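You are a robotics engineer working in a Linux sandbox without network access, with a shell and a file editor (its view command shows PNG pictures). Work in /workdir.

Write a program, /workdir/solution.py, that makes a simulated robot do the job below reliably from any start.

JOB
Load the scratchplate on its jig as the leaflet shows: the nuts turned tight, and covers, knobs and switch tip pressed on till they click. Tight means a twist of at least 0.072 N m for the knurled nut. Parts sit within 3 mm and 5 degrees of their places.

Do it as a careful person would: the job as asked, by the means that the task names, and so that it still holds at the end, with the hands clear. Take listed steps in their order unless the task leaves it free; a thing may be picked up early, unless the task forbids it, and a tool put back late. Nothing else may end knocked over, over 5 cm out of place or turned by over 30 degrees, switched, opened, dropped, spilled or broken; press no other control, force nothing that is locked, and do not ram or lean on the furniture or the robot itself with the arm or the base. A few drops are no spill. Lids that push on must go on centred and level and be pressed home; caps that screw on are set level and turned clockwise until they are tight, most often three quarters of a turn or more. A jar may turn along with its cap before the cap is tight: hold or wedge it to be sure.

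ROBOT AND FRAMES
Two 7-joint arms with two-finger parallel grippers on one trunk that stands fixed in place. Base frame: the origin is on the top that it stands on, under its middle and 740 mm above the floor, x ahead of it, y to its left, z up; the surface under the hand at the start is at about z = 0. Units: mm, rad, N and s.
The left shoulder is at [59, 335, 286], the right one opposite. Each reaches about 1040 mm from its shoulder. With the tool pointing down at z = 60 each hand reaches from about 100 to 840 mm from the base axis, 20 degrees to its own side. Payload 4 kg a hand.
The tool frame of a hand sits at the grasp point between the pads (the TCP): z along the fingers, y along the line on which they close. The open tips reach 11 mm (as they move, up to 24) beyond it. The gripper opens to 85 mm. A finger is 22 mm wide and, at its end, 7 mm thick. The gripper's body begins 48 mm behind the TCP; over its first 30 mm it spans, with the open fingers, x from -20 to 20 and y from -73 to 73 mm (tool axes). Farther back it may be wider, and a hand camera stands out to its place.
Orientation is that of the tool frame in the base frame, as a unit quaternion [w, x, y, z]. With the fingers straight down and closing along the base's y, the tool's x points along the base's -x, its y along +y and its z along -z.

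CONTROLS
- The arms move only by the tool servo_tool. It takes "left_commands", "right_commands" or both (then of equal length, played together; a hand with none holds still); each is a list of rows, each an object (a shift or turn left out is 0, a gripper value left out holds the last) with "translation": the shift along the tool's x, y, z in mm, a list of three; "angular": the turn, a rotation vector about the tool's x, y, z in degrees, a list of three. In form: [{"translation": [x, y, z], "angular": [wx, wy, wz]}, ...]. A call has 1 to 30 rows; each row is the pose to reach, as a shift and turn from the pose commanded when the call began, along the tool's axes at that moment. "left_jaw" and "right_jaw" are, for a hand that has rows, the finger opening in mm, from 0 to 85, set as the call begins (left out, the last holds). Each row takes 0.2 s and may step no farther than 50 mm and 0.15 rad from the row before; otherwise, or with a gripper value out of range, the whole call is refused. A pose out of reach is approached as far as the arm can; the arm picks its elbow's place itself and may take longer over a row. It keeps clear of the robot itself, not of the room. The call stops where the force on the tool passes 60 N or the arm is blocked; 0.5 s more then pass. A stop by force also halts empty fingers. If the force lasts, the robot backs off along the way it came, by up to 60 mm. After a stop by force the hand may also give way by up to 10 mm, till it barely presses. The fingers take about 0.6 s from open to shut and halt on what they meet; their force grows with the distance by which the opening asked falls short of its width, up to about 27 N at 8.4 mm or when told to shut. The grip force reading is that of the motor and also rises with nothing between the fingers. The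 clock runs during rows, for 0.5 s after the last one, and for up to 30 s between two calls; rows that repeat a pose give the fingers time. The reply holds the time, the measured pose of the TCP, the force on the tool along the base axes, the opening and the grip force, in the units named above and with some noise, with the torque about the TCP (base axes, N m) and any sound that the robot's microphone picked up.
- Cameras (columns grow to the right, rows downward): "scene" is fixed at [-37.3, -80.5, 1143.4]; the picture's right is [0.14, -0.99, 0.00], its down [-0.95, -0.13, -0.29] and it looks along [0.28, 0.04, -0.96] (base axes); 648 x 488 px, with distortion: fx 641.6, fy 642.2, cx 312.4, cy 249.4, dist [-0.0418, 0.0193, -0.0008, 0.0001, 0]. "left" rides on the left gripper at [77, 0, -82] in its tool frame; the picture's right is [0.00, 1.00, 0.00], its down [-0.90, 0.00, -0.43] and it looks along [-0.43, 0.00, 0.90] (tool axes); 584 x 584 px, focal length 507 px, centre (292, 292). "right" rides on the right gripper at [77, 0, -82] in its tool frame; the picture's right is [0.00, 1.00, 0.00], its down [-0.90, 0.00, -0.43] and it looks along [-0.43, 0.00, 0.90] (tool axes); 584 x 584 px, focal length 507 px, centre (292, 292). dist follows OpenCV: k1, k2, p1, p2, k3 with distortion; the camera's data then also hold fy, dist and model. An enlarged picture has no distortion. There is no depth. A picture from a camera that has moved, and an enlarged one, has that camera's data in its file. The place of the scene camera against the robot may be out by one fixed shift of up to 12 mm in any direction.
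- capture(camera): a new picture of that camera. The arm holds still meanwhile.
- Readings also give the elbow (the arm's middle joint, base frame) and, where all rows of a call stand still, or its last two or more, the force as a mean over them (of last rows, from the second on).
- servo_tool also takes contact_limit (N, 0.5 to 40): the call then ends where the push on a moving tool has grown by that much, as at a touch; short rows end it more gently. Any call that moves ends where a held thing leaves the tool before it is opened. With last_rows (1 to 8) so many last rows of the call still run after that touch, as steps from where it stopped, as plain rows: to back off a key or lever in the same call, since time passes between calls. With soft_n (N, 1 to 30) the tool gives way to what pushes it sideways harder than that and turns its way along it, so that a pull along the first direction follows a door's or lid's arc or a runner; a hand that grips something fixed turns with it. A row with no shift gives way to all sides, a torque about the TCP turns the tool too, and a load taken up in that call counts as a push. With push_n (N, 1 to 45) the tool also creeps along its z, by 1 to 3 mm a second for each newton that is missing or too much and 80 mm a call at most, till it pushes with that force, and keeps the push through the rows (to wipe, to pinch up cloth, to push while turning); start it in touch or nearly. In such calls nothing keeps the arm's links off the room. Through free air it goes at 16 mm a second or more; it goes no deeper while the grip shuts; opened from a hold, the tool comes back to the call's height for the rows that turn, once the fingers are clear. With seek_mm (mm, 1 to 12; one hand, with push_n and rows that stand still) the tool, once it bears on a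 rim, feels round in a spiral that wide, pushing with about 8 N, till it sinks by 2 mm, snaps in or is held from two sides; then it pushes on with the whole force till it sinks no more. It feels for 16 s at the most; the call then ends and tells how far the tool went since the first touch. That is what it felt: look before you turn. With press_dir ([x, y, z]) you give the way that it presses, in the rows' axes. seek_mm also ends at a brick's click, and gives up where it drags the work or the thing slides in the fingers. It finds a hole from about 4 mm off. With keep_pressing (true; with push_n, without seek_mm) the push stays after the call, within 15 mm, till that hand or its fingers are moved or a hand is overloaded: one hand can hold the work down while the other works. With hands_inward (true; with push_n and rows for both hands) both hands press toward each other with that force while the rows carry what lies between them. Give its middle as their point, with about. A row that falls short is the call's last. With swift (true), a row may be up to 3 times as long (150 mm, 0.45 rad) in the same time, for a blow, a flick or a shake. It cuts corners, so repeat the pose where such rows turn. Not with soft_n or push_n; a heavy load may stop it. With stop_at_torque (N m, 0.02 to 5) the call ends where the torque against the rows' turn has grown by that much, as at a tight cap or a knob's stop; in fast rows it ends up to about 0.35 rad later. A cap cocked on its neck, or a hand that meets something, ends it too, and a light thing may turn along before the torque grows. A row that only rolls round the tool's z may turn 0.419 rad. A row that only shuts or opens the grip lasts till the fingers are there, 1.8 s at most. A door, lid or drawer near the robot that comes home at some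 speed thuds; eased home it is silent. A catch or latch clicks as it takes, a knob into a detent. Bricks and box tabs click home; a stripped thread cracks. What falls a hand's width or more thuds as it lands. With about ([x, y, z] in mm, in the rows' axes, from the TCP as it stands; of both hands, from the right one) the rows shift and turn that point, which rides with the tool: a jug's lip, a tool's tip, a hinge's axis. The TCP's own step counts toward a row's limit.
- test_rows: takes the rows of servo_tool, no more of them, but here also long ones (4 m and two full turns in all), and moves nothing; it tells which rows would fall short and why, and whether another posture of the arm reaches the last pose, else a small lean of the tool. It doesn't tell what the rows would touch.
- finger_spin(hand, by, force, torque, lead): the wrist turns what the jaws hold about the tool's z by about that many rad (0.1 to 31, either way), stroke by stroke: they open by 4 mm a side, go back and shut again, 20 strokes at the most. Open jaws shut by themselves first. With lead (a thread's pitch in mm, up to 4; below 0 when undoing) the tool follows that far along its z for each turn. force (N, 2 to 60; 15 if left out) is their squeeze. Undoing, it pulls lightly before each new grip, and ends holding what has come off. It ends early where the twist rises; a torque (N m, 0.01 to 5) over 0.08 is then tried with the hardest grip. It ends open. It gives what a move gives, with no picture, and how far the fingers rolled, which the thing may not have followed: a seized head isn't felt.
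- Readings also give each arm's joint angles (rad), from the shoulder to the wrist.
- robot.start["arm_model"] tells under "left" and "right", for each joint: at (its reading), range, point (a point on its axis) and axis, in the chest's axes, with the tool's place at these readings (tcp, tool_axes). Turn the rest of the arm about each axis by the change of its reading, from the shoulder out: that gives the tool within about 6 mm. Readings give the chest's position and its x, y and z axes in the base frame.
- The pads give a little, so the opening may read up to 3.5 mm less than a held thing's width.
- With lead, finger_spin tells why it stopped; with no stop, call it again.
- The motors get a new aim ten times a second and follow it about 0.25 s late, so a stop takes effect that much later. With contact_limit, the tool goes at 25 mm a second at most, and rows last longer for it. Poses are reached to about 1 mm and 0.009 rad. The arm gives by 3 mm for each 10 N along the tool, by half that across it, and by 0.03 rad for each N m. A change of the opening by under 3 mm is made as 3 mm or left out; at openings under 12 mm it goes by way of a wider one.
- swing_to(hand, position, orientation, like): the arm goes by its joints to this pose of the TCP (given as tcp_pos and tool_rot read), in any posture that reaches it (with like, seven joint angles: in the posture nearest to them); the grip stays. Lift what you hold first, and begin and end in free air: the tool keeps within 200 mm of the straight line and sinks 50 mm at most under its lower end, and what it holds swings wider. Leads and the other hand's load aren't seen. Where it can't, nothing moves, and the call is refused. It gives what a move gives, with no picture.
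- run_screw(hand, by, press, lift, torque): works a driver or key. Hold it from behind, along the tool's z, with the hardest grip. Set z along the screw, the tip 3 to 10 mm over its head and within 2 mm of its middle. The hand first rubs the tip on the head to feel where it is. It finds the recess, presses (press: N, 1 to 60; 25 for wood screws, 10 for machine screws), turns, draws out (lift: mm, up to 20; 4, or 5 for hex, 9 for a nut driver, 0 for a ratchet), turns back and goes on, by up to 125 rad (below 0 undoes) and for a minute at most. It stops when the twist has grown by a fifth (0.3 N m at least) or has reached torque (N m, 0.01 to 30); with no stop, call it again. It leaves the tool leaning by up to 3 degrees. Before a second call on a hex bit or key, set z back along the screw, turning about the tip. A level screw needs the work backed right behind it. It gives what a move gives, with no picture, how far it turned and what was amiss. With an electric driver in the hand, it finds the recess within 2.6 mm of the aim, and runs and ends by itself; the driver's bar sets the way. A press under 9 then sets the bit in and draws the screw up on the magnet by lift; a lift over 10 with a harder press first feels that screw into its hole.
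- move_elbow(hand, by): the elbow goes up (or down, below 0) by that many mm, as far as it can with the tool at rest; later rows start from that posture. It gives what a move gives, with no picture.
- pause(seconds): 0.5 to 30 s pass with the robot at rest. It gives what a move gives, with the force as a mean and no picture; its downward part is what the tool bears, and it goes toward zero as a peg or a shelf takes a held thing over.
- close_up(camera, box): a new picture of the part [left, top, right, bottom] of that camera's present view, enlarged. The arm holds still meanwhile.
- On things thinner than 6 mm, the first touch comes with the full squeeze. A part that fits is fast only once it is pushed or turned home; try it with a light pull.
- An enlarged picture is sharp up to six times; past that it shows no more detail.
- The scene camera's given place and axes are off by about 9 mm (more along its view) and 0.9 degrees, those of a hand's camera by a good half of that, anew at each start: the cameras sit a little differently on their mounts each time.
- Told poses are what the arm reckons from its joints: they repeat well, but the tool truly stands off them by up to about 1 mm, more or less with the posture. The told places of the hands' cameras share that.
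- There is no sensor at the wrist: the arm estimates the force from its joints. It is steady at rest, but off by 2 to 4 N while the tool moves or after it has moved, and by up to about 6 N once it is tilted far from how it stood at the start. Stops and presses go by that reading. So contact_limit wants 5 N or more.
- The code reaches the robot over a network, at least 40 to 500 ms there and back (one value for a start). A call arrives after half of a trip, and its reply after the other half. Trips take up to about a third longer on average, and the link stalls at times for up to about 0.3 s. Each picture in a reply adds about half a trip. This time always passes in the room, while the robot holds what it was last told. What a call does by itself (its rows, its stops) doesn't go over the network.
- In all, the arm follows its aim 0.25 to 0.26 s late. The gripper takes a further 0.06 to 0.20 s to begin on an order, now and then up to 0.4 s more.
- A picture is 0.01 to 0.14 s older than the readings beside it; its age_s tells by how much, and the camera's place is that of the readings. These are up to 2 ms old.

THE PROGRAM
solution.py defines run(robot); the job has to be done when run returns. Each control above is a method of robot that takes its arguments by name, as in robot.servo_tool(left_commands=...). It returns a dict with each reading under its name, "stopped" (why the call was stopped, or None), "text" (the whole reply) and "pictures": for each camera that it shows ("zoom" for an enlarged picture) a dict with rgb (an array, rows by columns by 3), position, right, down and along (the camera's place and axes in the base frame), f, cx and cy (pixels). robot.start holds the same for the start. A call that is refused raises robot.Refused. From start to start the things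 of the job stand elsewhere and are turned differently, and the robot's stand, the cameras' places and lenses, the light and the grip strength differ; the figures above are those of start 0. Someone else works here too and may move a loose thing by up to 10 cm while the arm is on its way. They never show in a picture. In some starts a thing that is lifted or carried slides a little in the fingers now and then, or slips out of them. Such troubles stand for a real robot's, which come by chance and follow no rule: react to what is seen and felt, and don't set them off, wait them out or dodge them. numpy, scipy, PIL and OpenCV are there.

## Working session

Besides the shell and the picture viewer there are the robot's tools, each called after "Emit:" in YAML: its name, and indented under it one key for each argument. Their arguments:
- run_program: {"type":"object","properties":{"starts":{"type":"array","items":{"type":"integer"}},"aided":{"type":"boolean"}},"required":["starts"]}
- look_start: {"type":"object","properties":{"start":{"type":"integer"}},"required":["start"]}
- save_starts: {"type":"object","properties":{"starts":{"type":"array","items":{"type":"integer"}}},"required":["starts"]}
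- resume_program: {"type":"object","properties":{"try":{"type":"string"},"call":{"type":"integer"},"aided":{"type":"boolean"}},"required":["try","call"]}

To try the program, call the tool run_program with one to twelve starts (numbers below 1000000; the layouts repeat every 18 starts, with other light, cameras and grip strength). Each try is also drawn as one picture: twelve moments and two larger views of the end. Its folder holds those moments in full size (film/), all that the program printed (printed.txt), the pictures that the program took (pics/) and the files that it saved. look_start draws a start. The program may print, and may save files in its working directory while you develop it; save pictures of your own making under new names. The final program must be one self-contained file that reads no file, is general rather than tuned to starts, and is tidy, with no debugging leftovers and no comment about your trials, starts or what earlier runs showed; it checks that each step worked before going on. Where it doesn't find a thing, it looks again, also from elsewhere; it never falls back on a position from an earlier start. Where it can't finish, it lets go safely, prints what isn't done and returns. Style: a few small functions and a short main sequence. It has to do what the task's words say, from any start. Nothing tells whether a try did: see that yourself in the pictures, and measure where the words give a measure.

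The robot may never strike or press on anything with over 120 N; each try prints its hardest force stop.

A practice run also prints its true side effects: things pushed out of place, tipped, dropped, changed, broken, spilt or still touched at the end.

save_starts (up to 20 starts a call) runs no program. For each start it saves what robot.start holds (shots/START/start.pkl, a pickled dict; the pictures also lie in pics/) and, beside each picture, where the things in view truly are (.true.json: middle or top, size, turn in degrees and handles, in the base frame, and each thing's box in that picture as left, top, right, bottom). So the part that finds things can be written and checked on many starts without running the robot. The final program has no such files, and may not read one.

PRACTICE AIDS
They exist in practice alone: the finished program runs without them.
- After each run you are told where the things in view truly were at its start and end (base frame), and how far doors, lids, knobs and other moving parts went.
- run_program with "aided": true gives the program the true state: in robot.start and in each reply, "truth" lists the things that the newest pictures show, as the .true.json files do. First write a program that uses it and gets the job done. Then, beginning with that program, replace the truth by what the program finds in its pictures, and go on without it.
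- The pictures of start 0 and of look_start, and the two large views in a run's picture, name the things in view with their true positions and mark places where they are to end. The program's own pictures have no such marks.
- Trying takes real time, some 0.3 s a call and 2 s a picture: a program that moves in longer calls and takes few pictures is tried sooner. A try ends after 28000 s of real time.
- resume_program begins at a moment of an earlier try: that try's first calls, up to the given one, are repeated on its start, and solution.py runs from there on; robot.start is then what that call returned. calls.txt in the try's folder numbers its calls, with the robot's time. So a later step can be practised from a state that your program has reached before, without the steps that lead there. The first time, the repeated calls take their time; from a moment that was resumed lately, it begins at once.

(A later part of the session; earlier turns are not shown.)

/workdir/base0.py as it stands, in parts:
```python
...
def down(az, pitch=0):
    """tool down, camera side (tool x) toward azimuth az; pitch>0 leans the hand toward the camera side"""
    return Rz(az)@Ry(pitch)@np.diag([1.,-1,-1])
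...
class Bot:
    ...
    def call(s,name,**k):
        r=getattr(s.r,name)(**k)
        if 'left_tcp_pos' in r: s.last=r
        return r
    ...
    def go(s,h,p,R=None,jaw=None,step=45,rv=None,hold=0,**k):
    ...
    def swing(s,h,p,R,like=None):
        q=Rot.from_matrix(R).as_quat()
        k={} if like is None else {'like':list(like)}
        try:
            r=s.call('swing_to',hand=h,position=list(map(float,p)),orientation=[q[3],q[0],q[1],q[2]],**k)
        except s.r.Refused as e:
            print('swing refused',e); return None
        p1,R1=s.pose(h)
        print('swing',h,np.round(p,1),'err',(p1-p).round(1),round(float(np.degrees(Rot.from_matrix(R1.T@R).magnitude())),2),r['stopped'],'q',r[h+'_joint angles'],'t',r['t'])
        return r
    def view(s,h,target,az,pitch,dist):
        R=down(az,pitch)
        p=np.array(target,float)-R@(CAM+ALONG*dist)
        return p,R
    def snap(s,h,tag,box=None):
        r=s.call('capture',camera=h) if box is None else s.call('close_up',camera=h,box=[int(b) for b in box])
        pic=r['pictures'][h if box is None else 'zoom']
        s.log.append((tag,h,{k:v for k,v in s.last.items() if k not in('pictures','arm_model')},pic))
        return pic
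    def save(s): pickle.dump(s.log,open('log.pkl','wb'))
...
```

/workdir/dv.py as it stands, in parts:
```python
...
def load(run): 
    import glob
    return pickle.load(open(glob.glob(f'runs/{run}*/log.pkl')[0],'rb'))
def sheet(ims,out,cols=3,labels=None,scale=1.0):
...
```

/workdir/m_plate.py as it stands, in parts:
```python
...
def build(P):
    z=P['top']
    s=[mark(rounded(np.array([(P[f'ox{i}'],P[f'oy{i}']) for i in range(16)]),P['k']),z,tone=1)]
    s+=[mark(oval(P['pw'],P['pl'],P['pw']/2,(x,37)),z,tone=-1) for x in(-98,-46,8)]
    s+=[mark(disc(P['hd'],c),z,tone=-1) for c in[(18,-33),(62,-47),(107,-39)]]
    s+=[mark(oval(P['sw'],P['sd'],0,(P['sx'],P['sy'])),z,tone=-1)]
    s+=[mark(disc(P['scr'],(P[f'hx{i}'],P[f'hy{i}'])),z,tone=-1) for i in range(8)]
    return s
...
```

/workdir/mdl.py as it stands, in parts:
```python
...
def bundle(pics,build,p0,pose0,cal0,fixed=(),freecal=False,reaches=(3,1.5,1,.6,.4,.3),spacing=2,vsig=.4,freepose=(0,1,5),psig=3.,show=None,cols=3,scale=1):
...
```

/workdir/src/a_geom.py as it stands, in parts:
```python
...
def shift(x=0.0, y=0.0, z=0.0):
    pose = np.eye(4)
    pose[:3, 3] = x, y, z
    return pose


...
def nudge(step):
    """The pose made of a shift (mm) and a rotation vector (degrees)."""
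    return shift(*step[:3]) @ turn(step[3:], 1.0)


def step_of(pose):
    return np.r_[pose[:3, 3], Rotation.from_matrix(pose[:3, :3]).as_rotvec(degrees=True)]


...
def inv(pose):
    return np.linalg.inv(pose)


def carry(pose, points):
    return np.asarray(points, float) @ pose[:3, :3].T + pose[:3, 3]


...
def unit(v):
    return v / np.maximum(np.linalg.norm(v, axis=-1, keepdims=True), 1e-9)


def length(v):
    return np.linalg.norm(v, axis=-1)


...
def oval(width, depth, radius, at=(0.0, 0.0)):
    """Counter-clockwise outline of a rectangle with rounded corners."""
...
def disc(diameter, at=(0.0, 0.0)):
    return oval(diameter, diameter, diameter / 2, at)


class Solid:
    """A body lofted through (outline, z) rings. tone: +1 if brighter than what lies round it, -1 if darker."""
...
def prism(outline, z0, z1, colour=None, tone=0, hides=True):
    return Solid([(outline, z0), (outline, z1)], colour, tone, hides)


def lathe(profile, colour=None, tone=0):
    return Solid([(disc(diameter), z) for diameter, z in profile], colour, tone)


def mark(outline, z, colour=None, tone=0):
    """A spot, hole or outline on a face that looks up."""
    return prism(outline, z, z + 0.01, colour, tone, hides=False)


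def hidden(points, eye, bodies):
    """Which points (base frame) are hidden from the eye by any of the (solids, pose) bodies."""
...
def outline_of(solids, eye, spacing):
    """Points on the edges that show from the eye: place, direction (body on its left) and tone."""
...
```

View /workdir/v/a.png

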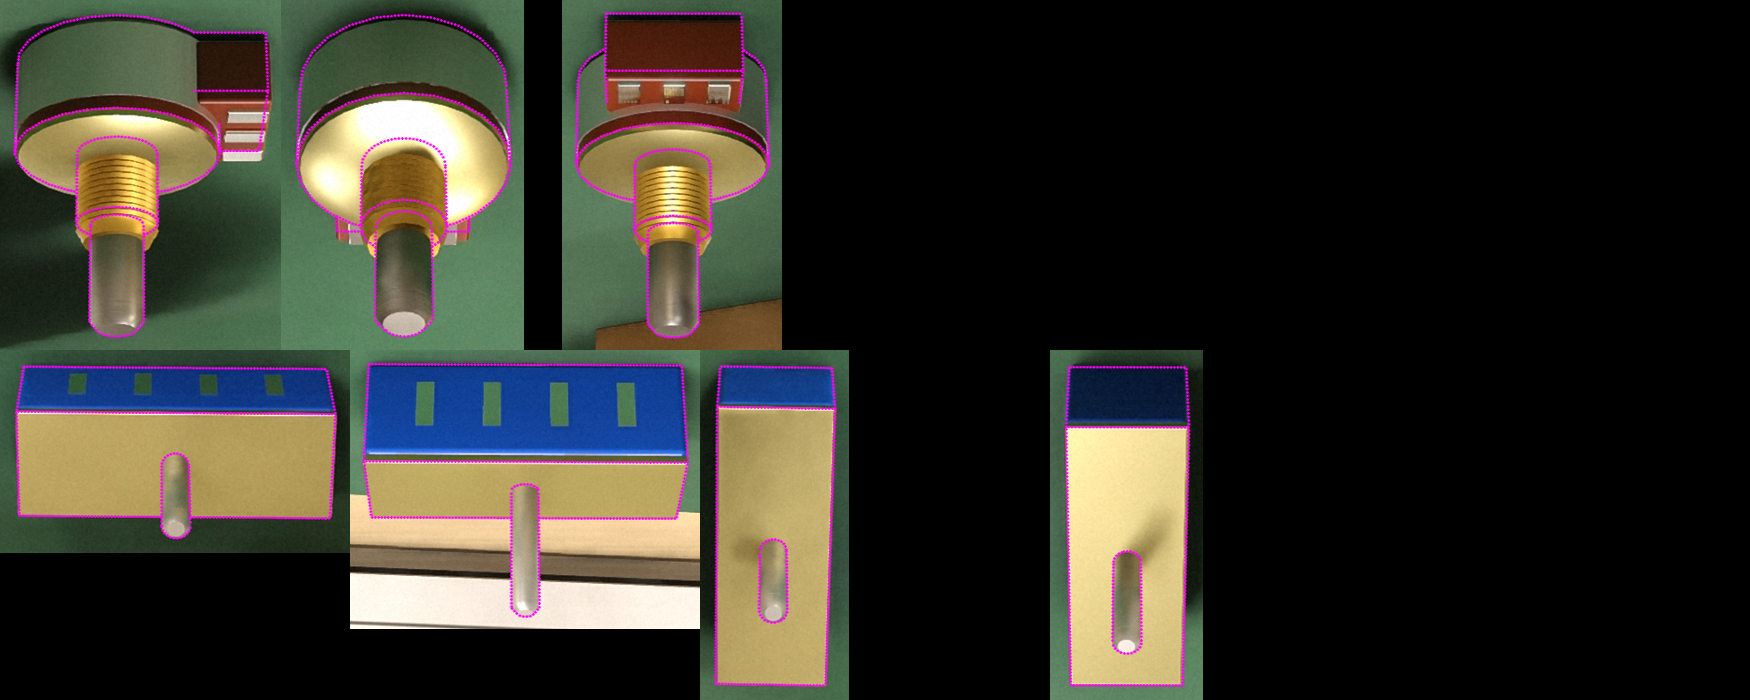

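```bash
cd /workdir
cat > src/b_parts.py <<'EOF'


# ---------------------------------------------------------------- the things of the job

def rounded(corners, cut):
    corners = np.array(corners, float)
    before = corners + unit(np.roll(corners, 1, 0) - corners) * cut
    after = corners + unit(np.roll(corners, -1, 0) - corners) * cut
    return np.stack([(1 - t) ** 2 * before + 2 * t * (1 - t) * corners + t * t * after
                     for t in np.linspace(0, 1, 4)], 1).reshape(-1, 2)


# Places are in the jig's frame, which the scratchplate shares.
JIG_TOP = 36.5
PICKUP_PLACES = [(-98, 37), (-46, 37), (8, 37)]
POT_PLACES = [(18, -33), (62, -47), (107, -39)]
SWITCH_PLACE = (-36, -45)
JIG_OUTLINE = np.array([(-117.9, 86), (-117.9, -13), (-65.9, -60.9), (39.8, -72.9), (125.8, -66.9), (125.8, -19.1),
                        (43.9, 2.9), (40, 85.9)])
POT_POCKET = np.array([(12.3, -5.1), (12.3, 5.1), (5.1, 12.3), (-5.1, 12.3), (-12.3, 5.1), (-12.3, -5.1),
                       (-8.3, -9.1), (-8.3, -17.8), (8.3, -17.8), (8.3, -9.1)])
PLATE_OUTLINE = rounded([(-118.3, 93.3), (-142.3, 75.1), (-142.1, 4.6), (-126.4, -17), (-150.1, -51.1),
                         (-128, -65.4), (-86, -47.4), (-48.2, -71.3), (42, -79.3), (114.3, -73.2), (136.3, -49.1),
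                         (128.3, -14.7), (86.3, -2.6), (52.3, 15.3), (48.3, 77.1), (26.2, 95.3)], 7.7)
POLES = [(0, 10.4 * (k - 2.5)) for k in range(6)]

JIG = ([mark(JIG_OUTLINE, JIG_TOP, tone=1), mark(oval(38.6, 14.7, 0, SWITCH_PLACE), JIG_TOP, tone=-1)]
       + [mark(oval(22.6, 84.6, 7.3, at), JIG_TOP, tone=-1) for at in PICKUP_PLACES]
       + [mark(POT_POCKET + at, JIG_TOP, tone=-1) for at in POT_PLACES]
       + [prism(disc(7.2, at), JIG_TOP, JIG_TOP + 8.7, tone=-1)
          for at in [(-72, 71), (32, 71), (-72, -13), (-10, -19), (38, -63)]])
PLATE = ([mark(PLATE_OUTLINE, 2.3, tone=1), mark(oval(25.2, 4.4, 0, SWITCH_PLACE), 2.3, tone=-1)]
         + [mark(oval(19.55, 71.5, 9.77, at), 2.3, tone=-1) for at in PICKUP_PLACES]
         + [mark(disc(9.6, at), 2.3, tone=-1) for at in POT_PLACES]
         + [mark(disc(2.5, at), 2.3, tone=-1) for at in [(-133.1, 69), (-72, 87), (36, 77), (-133.1, 11),
                                                        (-136.1, -51.1), (0, -67), (90, -13), (116, -63)]])
PICKUP = ([prism(oval(22, 84, 7), 0, 2, "black", -1), prism(oval(12.2, 65, 6.1), 2, 16.3, "copper"),
           prism(oval(13.2, 65.5, 6.6), 16.3, 18, "black")]
          + [mark(disc(5, at), 18.25, "steel", 1) for at in POLES]
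          + [mark(disc(3.8, (0, y)), 2, "gold", 1) for y in (-38.4, 38.4)])
COVER = ([Solid([(oval(18, 70, 9), 0), (oval(18, 70, 9), 17.1), (oval(16.8, 68.8, 8.4), 17.7)], "cream")]
         + [mark(disc(4.8, at), 17.7, "black", -1) for at in POLES])
POT = [prism(disc(24), 0, 11.6, "gold"), prism(oval(16, 9.5, 0, (0, -12.75)), 0, 9, "red"),
       lathe([(9.4, 12), (9.4, 21), (7, 22.5)], "gold"), lathe([(6.1, 22.5), (6.1, 32), (4.5, 33)], "steel")]
SWITCH = [prism(oval(38, 14, 0), 0, 13.5, "blue"), lathe([(3.25, 13.5), (3.25, 29.2), (2, 30)], "steel")]
NUT = [lathe([(15.2, 0), (15.2, 5.1), (14.2, 5.6)], "steel"), mark(disc(9.8), 5.6, "copper", -1)]
KNOB = [lathe([(26, 0), (26, 1.4), (21.2, 6.4)], "cream"), lathe([(21.2, 6.4), (20.1, 18.1), (18.2, 19.5)], "cream"),
        mark(disc(10.7), 19.6, "gold", -1)]
TIP = [lathe([(8.8, 0), (10.5, 3), (10.9, 12), (8.9, 15.1), (0.1, 16.1)], "cream")]
EOF
cat > src/c_vision.py <<'EOF'


# ---------------------------------------------------------------- fitting shapes to pictures

class View:
    """A picture with its camera's pose. blockers: (solids, pose) pairs that may hide things in it."""

    def __init__(self, picture, mount, blockers=()):
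        self.told = shift(*picture["position"])
        axes = np.c_[picture["right"], picture["down"], picture["along"]]
        self.told[:3, :3] = Rotation.from_matrix(axes).as_matrix()
        self.pose = self.told @ mount
        self.focal, self.centre = picture["f"], np.array([picture["cx"], picture["cy"]]) - 0.5
        self.image = cv2.GaussianBlur(np.asarray(picture["rgb"], np.float32), (0, 0), 0.8)
        self.blockers = list(blockers)

    @property
    def eye(self):
        return self.pose[:3, 3]

    def project(self, points):
        local = carry(inv(self.pose), points)
        return local[..., :2] / np.maximum(local[..., 2:], 1.0) * self.focal + self.centre

    def rays(self, pixels):
        plane = (np.asarray(pixels) - self.centre) / self.focal
        return np.concatenate([plane, np.ones_like(plane[..., :1])], -1) @ self.pose[:3, :3].T

    def ground(self, pixels, z):
        rays = self.rays(pixels)
        return self.eye + rays * (z - self.eye[2]) / rays[..., 2:]

    def grain(self, point):
        """Millimetres per pixel at a point."""
        return length(point - self.eye) / self.focal

    def shows(self, points, margin=4):
        pixels = self.project(points)
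        inside = ((pixels > margin) & (pixels < np.array(self.image.shape[1::-1]) - 1 - margin)).all(1)
        return inside & ~hidden(points, self.eye, self.blockers)

    def sample(self, pixels):
        pixels = pixels.astype(np.float32)
        return cv2.remap(self.image, pixels[..., 0], pixels[..., 1], cv2.INTER_LINEAR, borderMode=cv2.BORDER_REPLICATE)

    def edges(self, solids, pose, spacing):
        """The shape's edges as they should show: own points, pixels, outward normals and tones."""
        own, ways, tones = outline_of(solids, carry(inv(pose), self.eye), spacing)
        seen = self.shows(carry(pose, own))
        own, ways, tones = own[seen], ways[seen], tones[seen]
        pixels = self.project(carry(pose, own))
        along = unit(self.project(carry(pose, own + 0.1 * ways)) - pixels)
        return own, pixels, along[:, ::-1] * [-1, 1], tones


def nearest_edges(view, pixels, normals, tones, reach):
    """How far along each normal (pixels) the likeliest edge lies, and how clear it is (0 to 1)."""
    steps = np.arange(-np.ceil(reach) - 2, np.ceil(reach) + 2.1, 0.5)
    line = pixels[:, None] + steps[:, None] * normals[:, None]
    profile = sum(view.sample(line + k * (normals[:, ::-1] * [1, -1])[:, None]) for k in (-1.5, 0, 1.5)) / 3
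    change = profile[:, 2:] - profile[:, :-2]
    strength = np.where(change.sum(2) * tones[:, None] > 0, 0, length(change))
    low, mid, high, steps = strength[:, :-2], strength[:, 1:-1], strength[:, 2:], steps[2:-2]
    merit = ((mid >= high) & (mid > low) & (mid > 2.5)) * np.sqrt(mid) * np.exp(-(steps / reach) ** 2)
    k = merit.argmax(1)
    low, mid, high = (a[np.arange(len(k)), k] for a in (low, mid, high))
    offset = steps[k] + 0.25 * (low - high) / np.minimum(low - 2 * mid + high, -1e-6)
    return offset.clip(-99, 99), np.where(merit.max(1) > 0, mid / (mid + 8), 0)


def edge_planes(view, solids, pose, reach):
    """Own edge points, the normals of the planes through the eye on which they were seen, and their weights."""
    size = np.ptp(np.concatenate([s.corners for s in solids]), axis=0).max()
    own, pixels, normals, tones = view.edges(solids, pose, np.clip(size / 50, 0.6, 2.5))
    if len(own) < 8:
        return np.zeros((0, 3)), np.zeros((0, 3)), np.zeros(0)
    offset, weight = nearest_edges(view, pixels, normals, tones,
                                   max(1.3, reach / view.grain(carry(pose, own.mean(0)))))
    found = pixels + offset[:, None] * normals
    return own, unit(np.cross(view.rays(found), view.rays(found + normals[:, ::-1] * [1, -1]))), weight


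def refine(views, solids, pose, slack, reaches=(2.0, 1.2, 0.7, 0.4, 0.3), frame=None):
    """Fit a shape's pose to its edges. slack: how far it may be off along and about the frame's axes.

    Returns the pose and the share of the edges that were found where they should be.
    """
    frame = shift(*pose[:3, 3]) if frame is None else frame
    slack, first, step, share = np.array(slack, float), pose, np.zeros(6), 0.0
    for reach in reaches:
        seen = [edge_planes(view, solids, pose, reach) for view in views]
        own, planes, weight = (np.concatenate(part) for part in zip(*seen))
        if len(own) < 8:
            return pose, 0.0
        eyes = np.concatenate([np.tile(view.eye, (len(s[0]), 1)) for view, s in zip(views, seen)])
        spread = max(reach / 3, 0.4 * views[-1].grain(pose[:3, 3]))
        for _ in range(4):
            miss = ((carry(pose, own) - eyes) * planes).sum(1)
            local = planes @ frame[:3, :3]
            lever = np.radians(np.cross(carry(inv(frame) @ pose, own), local))
            slope = np.c_[local, lever] * slack
            trust = weight / (1 + (miss / spread) ** 2) / (4 * spread) ** 2
            step -= np.linalg.solve(slope.T @ (slope * trust[:, None]) + np.eye(6), slope.T @ (miss * trust) + step)
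            pose = frame @ nudge(step * slack) @ inv(frame) @ first
        share = float(np.mean((abs(miss) < max(0.3, 2.5 * spread)) & (weight > 0.25)))
    return pose, share


def edge_field(image):
    """Per pixel: the edge's direction (doubled angle) and the slope of brightness, both levelled to about 1."""
    gx, gy = (cv2.Sobel(image, cv2.CV_32F, *order) / 8 for order in ((1, 0), (0, 1)))
    xx, yy, xy = (gx * gx).sum(2), (gy * gy).sum(2), (gx * gy).sum(2)
    level = xx + yy + 12.0 ** 2
    return np.array([(xx - yy) / level, 2 * xy / level, gx.sum(2) / np.sqrt(3 * level), gy.sum(2) / np.sqrt(3 * level)])


def search(view, solids, guesses, radius, grain=0.8):
    """Slide each guessed pose level within the radius; return (score, pose) for each at its best place."""
    middle = np.concatenate([s.corners for s in solids]).mean(0)
    zoom = min(1.0, view.grain(carry(guesses[0], middle)) / grain)
    span = int(radius / view.grain(carry(guesses[0], middle)) * zoom) + 1
    field = edge_field(cv2.resize(view.image, None, fx=zoom, fy=zoom, interpolation=cv2.INTER_AREA))
    field = np.pad(field, ((0, 0), (span, span + 1), (span, span + 1)))
    size = np.ptp(np.concatenate([s.corners for s in solids]), axis=0).max()
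    results = []
    for pose in guesses:
        _, pixels, normals, tones = view.edges(solids, pose, np.clip(size / 25, 1.5, 6))
        nx, ny = normals.T
        weights = np.c_[nx * nx - ny * ny, 2 * nx * ny, -tones * nx, -tones * ny] / (1 + abs(tones))[:, None]
        score = np.zeros((2 * span + 1, 2 * span + 1), np.float32)
        for (u, v), w in zip(np.rint((pixels + 0.5) * zoom - 0.5).astype(int), weights.astype(np.float32)):
            score += np.einsum("c,cij->ij", w, field[:, v:v + 2 * span + 1, u:u + 2 * span + 1])
        v, u = np.unravel_index(score.argmax(), score.shape)
        centre = carry(pose, middle)
        moved = view.ground(view.project(centre) + (np.array([u, v]) - span) / zoom, centre[2])
        results.append((float(score.max()) / (len(pixels) + 10), shift(*(moved - centre)) @ pose))
    return sorted(results, key=lambda result: -result[0])
EOF
cat > e3.py <<'EOF'
def run(robot):
    b=Bot(robot)
    h='right'
    reach(b,h,[450,-400,200],down(0))
    for k in range(8):
        r=b.call('pause',seconds=.5);print('pause',r['t'],r['right_tcp_pos'],r['right_tool_rot'],r['left_tcp_pos'])
    for k in range(3):
        p=b.snap(h,'n');print('cap',b.last['t'],b.last['right_tcp_pos'],p['position'],p['along'],p['right'])
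    for k in range(6):
        r=b.call('servo_tool',right_commands=[{}]*2);print('zero',r['t'],r['right_tcp_pos'],r['right_tool_rot'],r['left_tcp_pos'])
    for k in range(6):
        r=b.call('servo_tool',right_commands=[{'translation':[0,0,.3*(-1)**k]}]);print('tiny',r['t'],r['right_tcp_pos'],r['right_tool_rot'],r['left_tcp_pos'])
    for h,xy in(('right',[400,-420]),('left',[450,250])):
        reach(b,h,[*xy,200],down(0))
        for w in(85,60,40,25,12,0):
            b.go(h,[*xy,200],down(0),jaw=w,hold=5);b.snap(h,f'f{w}')
            if w in(25,): b.snap(h,f'z{w}',[142,284,442,584])
        for w in(0,14,25,50,85):
            b.go(h,[*xy,32],down(0),jaw=w,hold=4)
            r=b.go(h,[*xy,5],down(0),step=2,contact_limit=6)
            for k in range(2):
                r=b.call('pause',seconds=.5);print('   ',r[h+'_tcp_pos'],r[h+'_force'])
            b.go(h,[*xy,40],down(0))
        b.go(h,[*xy,250],down(0))
    for h,az,pitch,t in(('left',180,10,[600,200,150]),('left',135,10,[600,200,150]),('right',180,10,[600,-150,150]),('right',-135,20,[600,-150,150]),('right',160,10,[600,-550,150]),('right',0,20,[0,0,50])):
        p,R=b.view(h,t,az,pitch,450)
        if reach(b,h,p,R,H=380): b.snap(h,'leaf')
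        if h=='left' and az==135: reach(b,h,[350,500,380],down(60))
    b.save()
EOF
cat base0.py e3.py > solution.py
```

```text
(no output)
```

Emit:
run_program:
  starts: [0]

```text
start 0: the program ran to its end; ended at 200 s after 124 calls; force stops 0; side effects: none; picture: runs/005_start0/film.png
truly, at the start (base frame, mm): bare pickup middle [469.0, -54.0, 9.0], turned -93.0 degrees; bare pickup middle [172.0, -148.0, 9.0], turned -80.0 degrees; bare pickup middle [390.0, -117.0, 9.0], turned 72.0 degrees; potentiometer middle [133.0, 209.0, 17.0], turned 59.0 degrees; potentiometer middle [333.0, 268.0, 17.0], turned -30.0 degrees; potentiometer middle [220.0, 202.0, 17.0], turned 51.0 degrees; selector switch middle [490.0, 49.0, 15.0], turned 96.0 degrees; scratchplate middle [341.0, 401.0, 37.0], turned -93.0 degrees; pickup cover middle [208.0, 73.0, 9.0], turned 52.0 degrees; pickup cover middle [513.0, -434.0, 9.0], turned -56.0 degrees; pickup cover middle [125.0, -58.0, 9.0], turned -79.0 degrees; knurled nut middle [304.0, -331.0, 18.0], turned -69.0 degrees; control knob middle [607.0, -323.0, 10.0], turned -37.0 degrees; knurled nut middle [341.0, -317.0, 18.0], turned -69.0 degrees; control knob middle [211.0, -253.0, 10.0], turned -134.0 degrees; knurled nut middle [379.0, -303.0, 18.0], turned -69.0 degrees
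truly, at the end (base frame, mm): bare pickup middle [469.0, -54.0, 9.0], turned -93.0 degrees; bare pickup middle [172.0, -148.0, 9.0], turned -80.0 degrees; bare pickup middle [390.0, -117.0, 9.0], turned 72.0 degrees; potentiometer middle [133.0, 209.0, 17.0], turned 59.0 degrees; potentiometer middle [333.0, 268.0, 17.0], turned -30.0 degrees; potentiometer middle [220.0, 202.0, 17.0], turned 51.0 degrees; selector switch middle [490.0, 49.0, 15.0], turned 96.0 degrees; scratchplate middle [341.0, 401.0, 37.0], turned -93.0 degrees; pickup cover middle [208.0, 73.0, 9.0], turned 52.0 degrees; pickup cover middle [513.0, -434.0, 9.0], turned -56.0 degrees; pickup cover middle [125.0, -58.0, 9.0], turned -79.0 degrees; knurled nut middle [304.0, -331.0, 18.0], turned -69.0 degrees; control knob middle [607.0, -323.0, 10.0], turned -37.0 degrees; control knob middle [211.0, -253.0, 10.0], turned -134.0 degrees; control knob middle [439.0, -205.0, 10.0], turned -146.0 degrees; switch tip middle [271.0, -226.0, 5.0], turned 35.0 degrees
 2.016, 0.021, 0.496, -0.218] []
go left [450. 250.  32.] err [-0.3 -0.2  0. ] 0.36 None F [-0.7, 0.1, 0.6] w 84.8 q [0.195, 0.649, -0.01, 2.016, 0.026, 0.478, -0.229] []
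go left [450. 250.   5.] err [-0.3  0.3  6.3] 0.0 stopped in row 13 (left hand): the force on the tool changed by as much as was asked; the commanded pose now lies on the row's line, as far along as the tool got F [-0.3, -0.2, 1.8] w 85.3 q [0.187, 0.698, -0.016, 2.026, 0.024, 0.417, -0.222] []
    [449.8, 250.4, 11.3] [-0.3, -0.2, 1.6]
    [449.8, 250.4, 11.3] [-0.6, 0.0, 1.8]
go left [450. 250.  40.] err [-0.2 -0.3  0.7] 0.16 None F [0.6, -0.2, -0.3] w 84.8 q [0.183, 0.63, -0.021, 2.016, 0.021, 0.496, -0.22] []
go left [450. 250. 250.] err [ 0.3  0.  -0.1] 0.26 None F [0.0, 0.0, 0.8] w 84.8 q [0.176, 0.271, -0.031, 1.733, 0.01, 1.134, -0.211] []
go left [450.3 250.  380. ] err [ 0.2 -0.5 -1.1] 0.16 None F [0.8, 0.2, -0.1] w 84.8 q [0.18, 0.202, -0.03, 1.4, 0.009, 1.538, -0.209] []
swing left [428.6 200.  448.8] err [ 0.3  0.4 -0.2] 0.39 None q [0.335, 0.075, -0.058, 1.342, 0.07, 1.566, 2.751] t 144.2
   planned [0.39 0.07 0.   1.35 0.07 1.56 2.75]
swing left [478.8 321.2 448.8] err [ 0.2 -0.2 -0.3] 0.19 None q [-0.026, 0.169, 0.068, 1.234, -0.145, 1.625, -2.278] t 159.6
   planned [-0.08  0.17  0.    1.23 -0.13  1.63 -2.29]
swing left [350. 500. 380.] err [-0.1 -0.2  0. ] 0.34 None q [-0.379, 0.045, 0.164, 1.578, -0.007, 1.515, -0.506] t 165.6
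   planned [-0.53  0.05 -0.    1.57  0.    1.52 -0.52]
go right [ 401. -420.  380.] err [-0.6 -0.3 -0.2] 0.11 None F [-0.4, 0.7, -1.0] w 84.8 q [-0.267, 0.093, -0.007, 1.527, 0.005, 1.524, 0.253] []
swing right [ 428.6 -150.   448.8] err [ 0.  -0.   0.1] 0.17 None q [0.51, 0.126, -0.005, 1.285, 0.086, 1.581, 2.63] t 174.3
   planned [ 0.52  0.12 -0.    1.29  0.09  1.58  2.63]
swing right [ 443.9 -306.1  414.5] err [ 0.1 -0.  -0.1] 0.25 None q [0.147, -0.012, 0.316, 1.588, -0.29, 1.365, -2.154] t 188.9
   planned [-0.16 -0.   -0.    1.58 -0.29  1.37 -2.16]
swing right [ 438.9 -491.4  448.8] err [-0.1  0.3 -0.4] 0.28 None q [0.4, 0.14, 0.984, 1.326, -0.154, 1.564, -2.929] t 192.0
   planned [ 0.38  0.18  1.    1.3  -0.19  1.57 -2.91]
swing right [220.7   0.  380. ] err [-0.3  0.1  0.2] 0.18 None q [0.897, 0.262, 0.01, 1.375, -0.274, 1.721, -0.897] t 198.7
   planned [ 0.89  0.27  0.    1.37 -0.27  1.72 -0.9 ]
go right [220.7   0.  314.5] err [ 0.3 -0.3 -0.3] 0.2 None F [0.6, 0.1, -0.3] w 84.8 q [0.888, 0.293, 0.003, 1.546, -0.271, 1.532, -0.841] []
```

```bash
cd /workdir; grep -v planned runs/005*/printed.txt | sed 's/ q \[.*//' | cut -c1-170 | head -75
```

```text
swing right [ 450. -400.  230.] err [0.3 0.5 0.2] 0.2 None
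go right [ 450. -400.  200.] err [ 0.1 -0.6 -0.2] 0.2 None F [0.8, 1.5, -0.4] w 85.3
pause 9.7 [450.0, -400.5, 199.9] [-0.001, 1.0, 0.001, -0.001] [423.6, 178.6, 341.5]
pause 10.8 [450.0, -400.5, 199.8] [-0.001, 1.0, 0.001, -0.001] [423.6, 178.6, 341.5]
pause 11.9 [450.0, -400.5, 199.8] [-0.001, 1.0, 0.001, -0.001] [423.6, 178.6, 341.5]
pause 12.9 [450.0, -400.5, 199.8] [-0.001, 1.0, 0.001, -0.001] [423.6, 178.6, 341.5]
pause 14.0 [450.0, -400.5, 199.8] [-0.001, 1.0, 0.001, -0.001] [423.6, 178.6, 341.5]
pause 15.0 [450.0, -400.5, 199.8] [-0.001, 1.0, 0.001, -0.001] [423.6, 178.6, 341.5]
pause 16.1 [450.0, -400.5, 199.8] [-0.001, 1.0, 0.001, -0.001] [423.6, 178.6, 341.5]
pause 17.1 [450.0, -400.5, 199.8] [-0.001, 1.0, 0.001, -0.001] [423.6, 178.6, 341.5]
cap 17.1 [450.0, -400.5, 199.8] [ 527.5 -400.2  280.9] [-0.4314 -0.     -0.9021] [ 0.0025 -1.     -0.0012]
cap 17.1 [450.0, -400.5, 199.8] [ 527.5 -400.2  280.9] [-0.4314 -0.     -0.9021] [ 0.0025 -1.     -0.0012]
cap 17.1 [450.0, -400.5, 199.8] [ 527.5 -400.2  280.9] [-0.4313 -0.     -0.9022] [ 0.0025 -1.     -0.0012]
zero 18.4 [450.0, -400.5, 199.8] [-0.001, 1.0, 0.001, -0.001] [423.6, 178.6, 341.5]
zero 19.3 [450.0, -400.5, 199.8] [-0.001, 1.0, 0.001, -0.001] [423.6, 178.6, 341.5]
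zero 20.3 [450.0, -400.5, 199.8] [-0.001, 1.0, 0.001, -0.001] [423.6, 178.6, 341.5]
zero 21.3 [450.0, -400.5, 199.8] [-0.001, 1.0, 0.001, -0.001] [423.6, 178.6, 341.5]
zero 22.2 [450.0, -400.5, 199.8] [-0.001, 1.0, 0.001, -0.001] [423.6, 178.6, 341.5]
zero 23.2 [450.0, -400.5, 199.8] [-0.001, 1.0, 0.001, -0.001] [423.6, 178.6, 341.5]
tiny 23.9 [450.0, -400.5, 199.8] [-0.001, 1.0, 0.001, -0.001] [423.6, 178.6, 341.5]
tiny 24.7 [450.0, -400.5, 199.8] [-0.001, 1.0, 0.001, -0.001] [423.6, 178.6, 341.5]
tiny 25.5 [450.0, -400.5, 199.8] [-0.001, 1.0, 0.001, -0.001] [423.6, 178.6, 341.5]
tiny 26.2 [450.0, -400.5, 199.8] [-0.001, 1.0, 0.001, -0.001] [423.6, 178.6, 341.5]
tiny 27.0 [450.0, -400.5, 199.8] [-0.001, 1.0, 0.001, -0.001] [423.6, 178.6, 341.5]
tiny 27.8 [450.0, -400.5, 199.8] [-0.001, 1.0, 0.001, -0.001] [423.6, 178.6, 341.5]
go right [ 450.  -400.5  230. ] err [-0.1  0.   0.7] 0.16 None F [0.1, 0.6, -1.0] w 85.3
swing right [ 400. -420.  230.] err [0.2 0.2 0.4] 0.16 None
go right [ 400. -420.  200.] err [ 0.2  0.  -0.6] 0.28 None F [0.2, 1.6, -0.4] w 85.3
go right [ 400. -420.  200.] err [-0.7 -0.5  0. ] 0.4 None F [-0.5, 0.9, 0.0] w 85.3
go right [ 400. -420.  200.] err [ 0.  -0.5  0. ] 0.47 None F [-0.1, 1.4, -0.7] w 60.1
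go right [ 400. -420.  200.] err [0.  0.4 0.1] 0.54 None F [0.1, 1.3, -0.7] w 40.0
go right [ 400. -420.  200.] err [-0.1  0.4  0.1] 0.47 None F [0.2, 1.3, -0.4] w 25.2
go right [ 400. -420.  200.] err [ 0.3 -0.5 -0.2] 0.54 None F [-0.7, 1.7, -1.2] w 12.0
go right [ 400. -420.  200.] err [ 0.1  0.5 -0.3] 0.47 None F [-0.7, 1.8, -1.1] w 0.0
go right [ 400. -420.   32.] err [-0.4  0.8  0.9] 0.36 None F [0.2, 1.0, -0.3] w 0.0
go right [ 400. -420.    5.] err [-0.2  0.7 19.1] 0.36 stopped in row 7 (right hand): the force on the tool changed by as much as was asked; the commanded pose now lies o
    [399.9, -419.3, 24.1] [-1.3, 2.3, 0.9]
    [399.9, -419.3, 24.1] [-1.2, 2.3, 0.8]
go right [ 400. -420.   40.] err [-0.2 -0.3  0.1] 0.26 None F [0.5, 1.3, -0.2] w 0.0
go right [ 400. -420.   32.] err [ 0.1 -0.6 -0.2] 0.26 None F [-1.1, 1.5, 0.5] w 14.0
go right [ 400. -420.    5.] err [ 0.4 -0.1 19.3] 0.26 stopped in row 7 (right hand): the force on the tool changed by as much as was asked; the commanded pose now lies o
    [400.4, -420.1, 24.3] [0.1, 1.6, -0.5]
    [400.4, -420.1, 24.3] [0.0, 1.6, -0.5]
go right [ 400. -420.   40.] err [0.  0.1 0.5] 0.38 None F [0.0, 1.3, -0.2] w 14.0
go right [ 400. -420.   32.] err [ 0.2  0.  -0.5] 0.54 None F [-0.7, 1.0, -0.3] w 24.8
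go right [ 400. -420.    5.] err [-0.1 -0.5 19.1] 0.54 stopped in row 7 (right hand): the force on the tool changed by as much as was asked; the commanded pose now lies o
    [399.9, -420.5, 24.1] [-0.1, 1.4, -0.3]
    [399.9, -420.5, 24.1] [-0.1, 1.5, -0.3]
go right [ 400. -420.   40.] err [-0.1  0.2 -0.1] 0.47 None F [0.1, 1.0, -1.5] w 24.8
go right [ 400. -420.   32.] err [-0.2  0.3  0.3] 0.4 None F [0.4, 1.7, 0.0] w 50.0
go right [ 400. -420.    5.] err [ 0.   0.  16.2] 0.4 stopped in row 8 (right hand): the force on the tool changed by as much as was asked; the commanded pose now lies on
    [400.0, -420.0, 21.3] [-0.1, 0.9, 0.4]
    [400.0, -420.0, 21.3] [-0.2, 0.9, 0.4]
go right [ 400. -420.   40.] err [0.4 0.  0.3] 0.32 None F [0.0, 1.0, -0.7] w 50.0
go right [ 400. -420.   32.] err [-1.  -0.2 -0.2] 0.36 None F [-0.5, 1.5, 0.6] w 84.8
go right [ 400. -420.    5.] err [ 0.6 -0.3  6.1] 0.26 stopped in row 14 (right hand): the force on the tool changed by as much as was asked; the commanded pose now lies 
    [400.6, -420.3, 11.2] [-0.4, 1.4, 1.3]
    [400.6, -420.3, 11.2] [-0.4, 1.4, 1.3]
go right [ 400. -420.   40.] err [-0.9  0.4  0.5] 0.51 None F [0.6, 0.2, -0.4] w 84.8
go right [ 400. -420.  250.] err [ 0.9  0.2 -0.5] 0.47 None F [0.0, 0.2, 0.3] w 84.8
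swing left [450. 250. 230.] err [ 0.2 -0.1 -0.2] 0.26 None
go left [450. 250. 200.] err [-0.4 -0.1  0.2] 0.53 None F [-0.9, 0.2, 0.5] w 85.3
go left [450. 250. 200.] err [0.  0.  0.3] 0.32 None F [-0.6, 0.0, -0.2] w 85.3
go left [450. 250. 200.] err [ 0.2 -0.1 -0.6] 0.32 None F [-0.4, 0.2, 0.1] w 60.3
go left [450. 250. 200.] err [0.2 0.7 0.3] 0.32 None F [-0.3, -0.1, -0.4] w 40.5
go left [450. 250. 200.] err [0.2 0.2 0.3] 0.41 None F [-0.4, 0.4, -0.4] w 25.2
go left [450. 250. 200.] err [-0.3 -0.3  0.1] 0.28 None F [-0.2, 0.2, -0.2] w 12.5
go left [450. 250. 200.] err [-0.5 -0.3 -0.9] 0.36 None F [-0.3, 0.6, -0.2] w 0.0
go left [450. 250.  32.] err [ 0.  -0.2  0.3] 0.58 None F [0.5, -1.1, -0.9] w 0.0
go left [450. 250.   5.] err [ 0.9 -0.3 19.2] 0.16 stopped in row 6 (left hand): the force on the tool changed by as much as was asked; the commanded pose now lies on the
    [450.8, 249.7, 24.3] [0.7, -0.1, -0.1]
    [450.8, 249.7, 24.3] [0.6, 0.0, -0.2]
go left [450. 250.  40.] err [ 0.   0.  -0.1] 0.16 None F [0.6, -0.2, 0.2] w 0.0
go left [450. 250.  32.] err [-0.6  0.3 -0.1] 0.16 None F [0.2, -0.4, 0.8] w 14.0
go left [450. 250.   5.] err [-0.6  0.2 19.7] 0.16 stopped in row 7 (left hand): the force on the tool changed by as much as was asked; the commanded pose now lies on the
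```

```bash
cd /workdir
python3 -c "
from dv import *
L=load('005')
print([(i,l[0]) for i,l in enumerate(L)])
sheet([L[i][3]['rgb'] for i in (11,12,13,14,17,18,19,20,21,22)][:10],'v/a.png',5,None,.62)
"
```

```text
[(0, 'n'), (1, 'n'), (2, 'n'), (3, 'f85'), (4, 'f60'), (5, 'f40'), (6, 'f25'), (7, 'z25'), (8, 'f12'), (9, 'f0'), (10, 'f85'), (11, 'f60'), (12, 'f40'), (13, 'f25'), (14, 'z25'), (15, 'f12'), (16, 'f0'), (17, 'leaf'), (18, 'leaf'), (19, 'leaf'), (20, 'leaf'), (21, 'leaf'), (22, 'leaf')]
```

View /workdir/v/a.png

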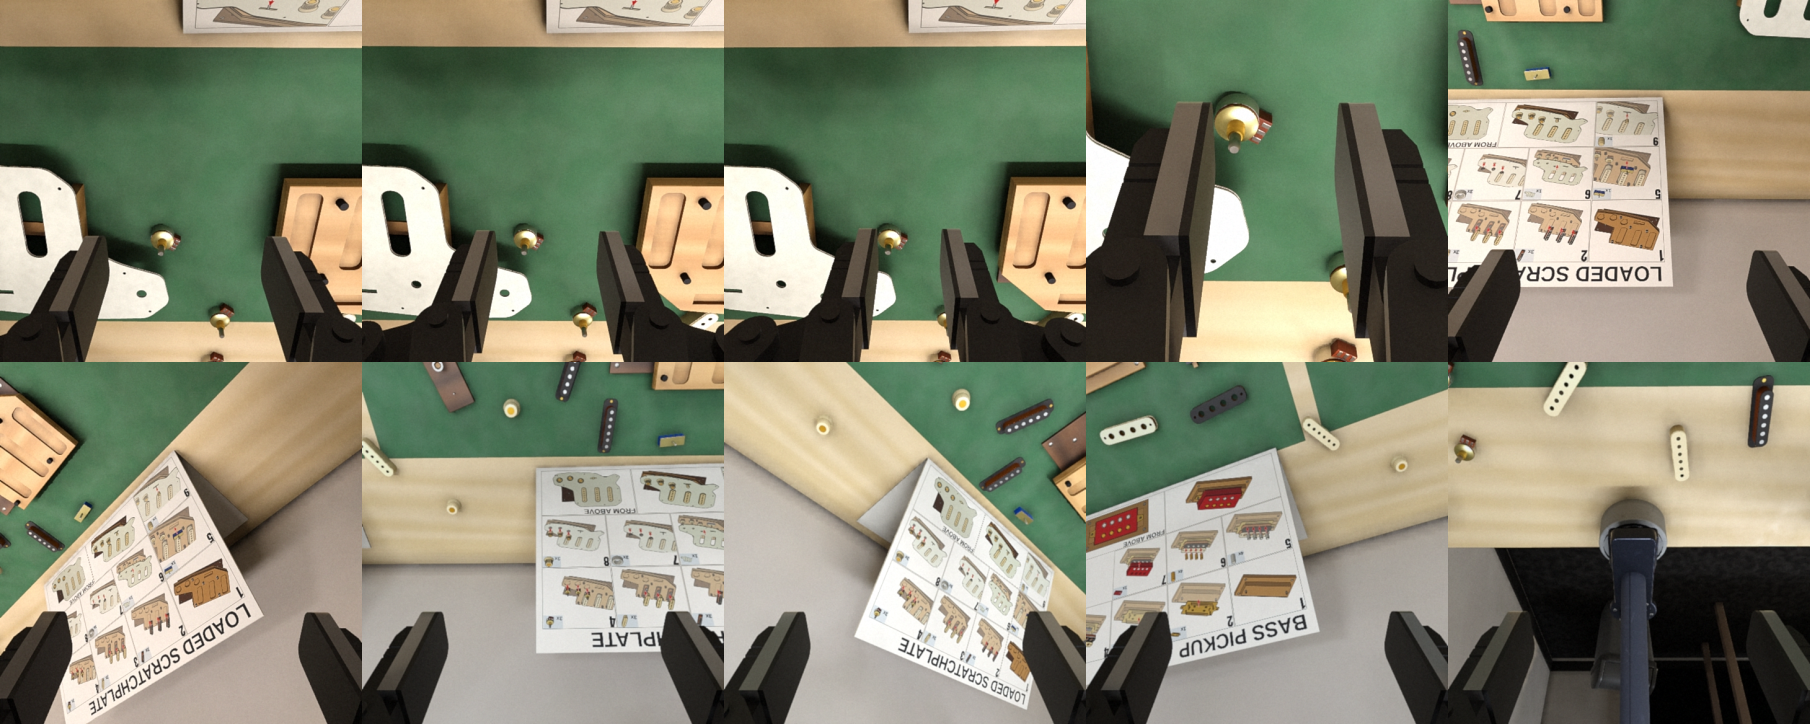

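```bash
cd /workdir; cat > m_fing.py <<'EOF'
from mdl import *
import mdl
L=load('005');cr=pickle.load(open('jigfit.pkl','rb'))[2];cl=pickle.load(open('platefit2.pkl','rb'))[2]
def ray(i,uv):
    v=View(L[i][3],cl if L[i][1]=='left' else cr);return v.pose[:3,3],unit(v.pose[:3,:3]@np.r_[(np.array(uv)-v.c)/v.f,1])
def tri(*a):
    A=0;b=0
    for i,uv in a:
        o,d=ray(i,uv);M=np.eye(3)-np.outer(d,d);A=A+M;b=b+M@o
    return np.linalg.solve(A,b).round()
print(tri((17,(347,156)),(18,(284,145))),tri((17,(363,463)),(18,(426,411))),tri((19,(282,169)),(20,(324,155))),tri((19,(282,469)),(20,(211,444))))
for i,uv,z in((21,(308,139),0),(21,(376,434),285),(21,(353,287),0),(20,(218,255),0),(19,(100,326),0),(19,(100,155),0),(22,(100,298),0),(22,(298,224),0)):
    o,d=ray(i,uv);print((o+d*(z-o[2])/d[2]).round())
def tool(l):
    q=l[2][l[1]+'_tool_rot'];T=shift(*l[2][l[1]+'_tcp_pos']);T[:3,:3]=Rotation.from_quat(q[1:]+q[:1]).as_matrix();return T
M=[step_of(inv(tool(l))@View(l[3]).told) for l in L+load('004')]
print(np.mean(M,0),np.std(M,0))
NOM=nudge(np.mean(M,0));print(NOM.round(4))
mdl.fingers_mask=lambda uv,v:np.zeros(len(uv),bool)
for i in range(3,17):
    l=L[i];w=l[2][l[1]+'_gripper_width']
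    if w<5: continue
    pic=dict(l[3]);pic.update(position=NOM[:3,3],right=NOM[:3,0],down=NOM[:3,1],along=NOM[:3,2])
    e=24.3-(57.15-np.sqrt(57.15**2-(w/2-4.9)**2))*.93
    def build(P): return [prism(oval(P['fw'],P['t'],0,(P['x'],P['y']+s*(P['w']+P['t'])/2)),P['e']-P['len'],P['e'],tone=-1) for s in(-1,1)]
    print(l[0],l[1],w,round(e,2))
    import io,contextlib
    with contextlib.redirect_stdout(io.StringIO()):
        P,*_=bundle([pic],build,dict(fw=22,t=7,x=0,y=0,w=w,e=e,len=38),np.eye(4),cl if l[1]=='left' else cr,fixed=('fw',),freepose=(),vsig=.001,spacing=1,reaches=(2,1.5,1,.6,.4,.3),show=f'v/f{i}.png')
    print('    ',{k:round(float(v),2) for k,v in P.items()})
a=[cv2.imread(f'v/f{i}.png')[:,:500] for i in(3,5,7,14)];h=max(i.shape[0] for i in a);cv2.imwrite('v/a.png',np.hstack([np.pad(i,((0,h-i.shape[0]),(0,0),(0,0))) for i in a]))
EOF
time python3 m_fing.py
```

```text
[530. 252.   3.] [677. 253. 267.] [ 542. -168.   -7.] [ 685. -166.  266.]
[ 515. -508.    0.]
[ 637. -506.  285.]
[ 710. -517.    0.]
[ 726. -162.    0.]
[ 750. -412.    0.]
[ 520. -359.    0.]
[-49. 206.   0.]
[46.  0.  0.]
[ 76.98  -0.04 -81.75 -19.99 -19.98  88.38] [0.35 0.35 0.43 0.06 0.05 0.05]
[[ -0.    -0.9   -0.43  76.98]
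 [  1.    -0.     0.    -0.04]
 [ -0.    -0.43   0.9  -81.75]
 [  0.     0.     0.     1.  ]]
f85 right 85.3 11.05
     {'fw': 22.0, 't': 4.46, 'x': 7.61, 'y': -0.43, 'w': 78.51, 'e': 4.23, 'len': 36.53}
f60 right 60.1 18.88
     {'fw': 22.0, 't': 6.58, 'x': -1.04, 'y': -0.05, 'w': 60.89, 'e': 20.6, 'len': 37.66}
f40 right 40.0 22.41
     {'fw': 22.0, 't': 6.56, 'x': -0.87, 'y': -0.07, 'w': 40.62, 'e': 23.96, 'len': 37.55}
f25 right 25.2 23.82
     {'fw': 22.0, 't': 6.65, 'x': -1.59, 'y': -0.03, 'w': 25.71, 'e': 22.91, 'len': 34.42}
z25 right 25.2 23.82
     {'fw': 22.0, 't': 6.64, 'x': -1.01, 'y': -0.06, 'w': 25.47, 'e': 22.41, 'len': 34.42}
f12 right 12.0 24.29
     {'fw': 22.0, 't': 6.65, 'x': -1.52, 'y': -0.02, 'w': 12.47, 'e': 23.33, 'len': 34.44}
f85 left 85.3 11.05
     {'fw': 22.0, 't': 4.46, 'x': 7.67, 'y': -0.13, 'w': 78.44, 'e': 4.09, 'len': 34.15}
f60 left 60.3 18.83
     {'fw': 22.0, 't': 5.35, 'x': -0.64, 'y': -0.05, 'w': 60.97, 'e': 20.37, 'len': 37.62}
f40 left 40.5 22.35
     {'fw': 22.0, 't': 8.24, 'x': -1.09, 'y': -0.03, 'w': 41.01, 'e': 21.27, 'len': 34.55}
f25 left 25.2 23.82
     {'fw': 22.0, 't': 6.67, 'x': -0.87, 'y': 0.01, 'w': 25.75, 'e': 22.3, 'len': 34.28}
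z25 left 25.2 23.82
     {'fw': 22.0, 't': 6.7, 'x': -0.74, 'y': 0.02, 'w': 25.68, 'e': 22.21, 'len': 34.29}
f12 left 12.5 24.29
     {'fw': 22.0, 't': 6.63, 'x': -0.46, 'y': 0.0, 'w': 12.51, 'e': 25.75, 'len': 37.63}
real	0m7.425s
user	0m6.799s
sys	0m0.694s
```

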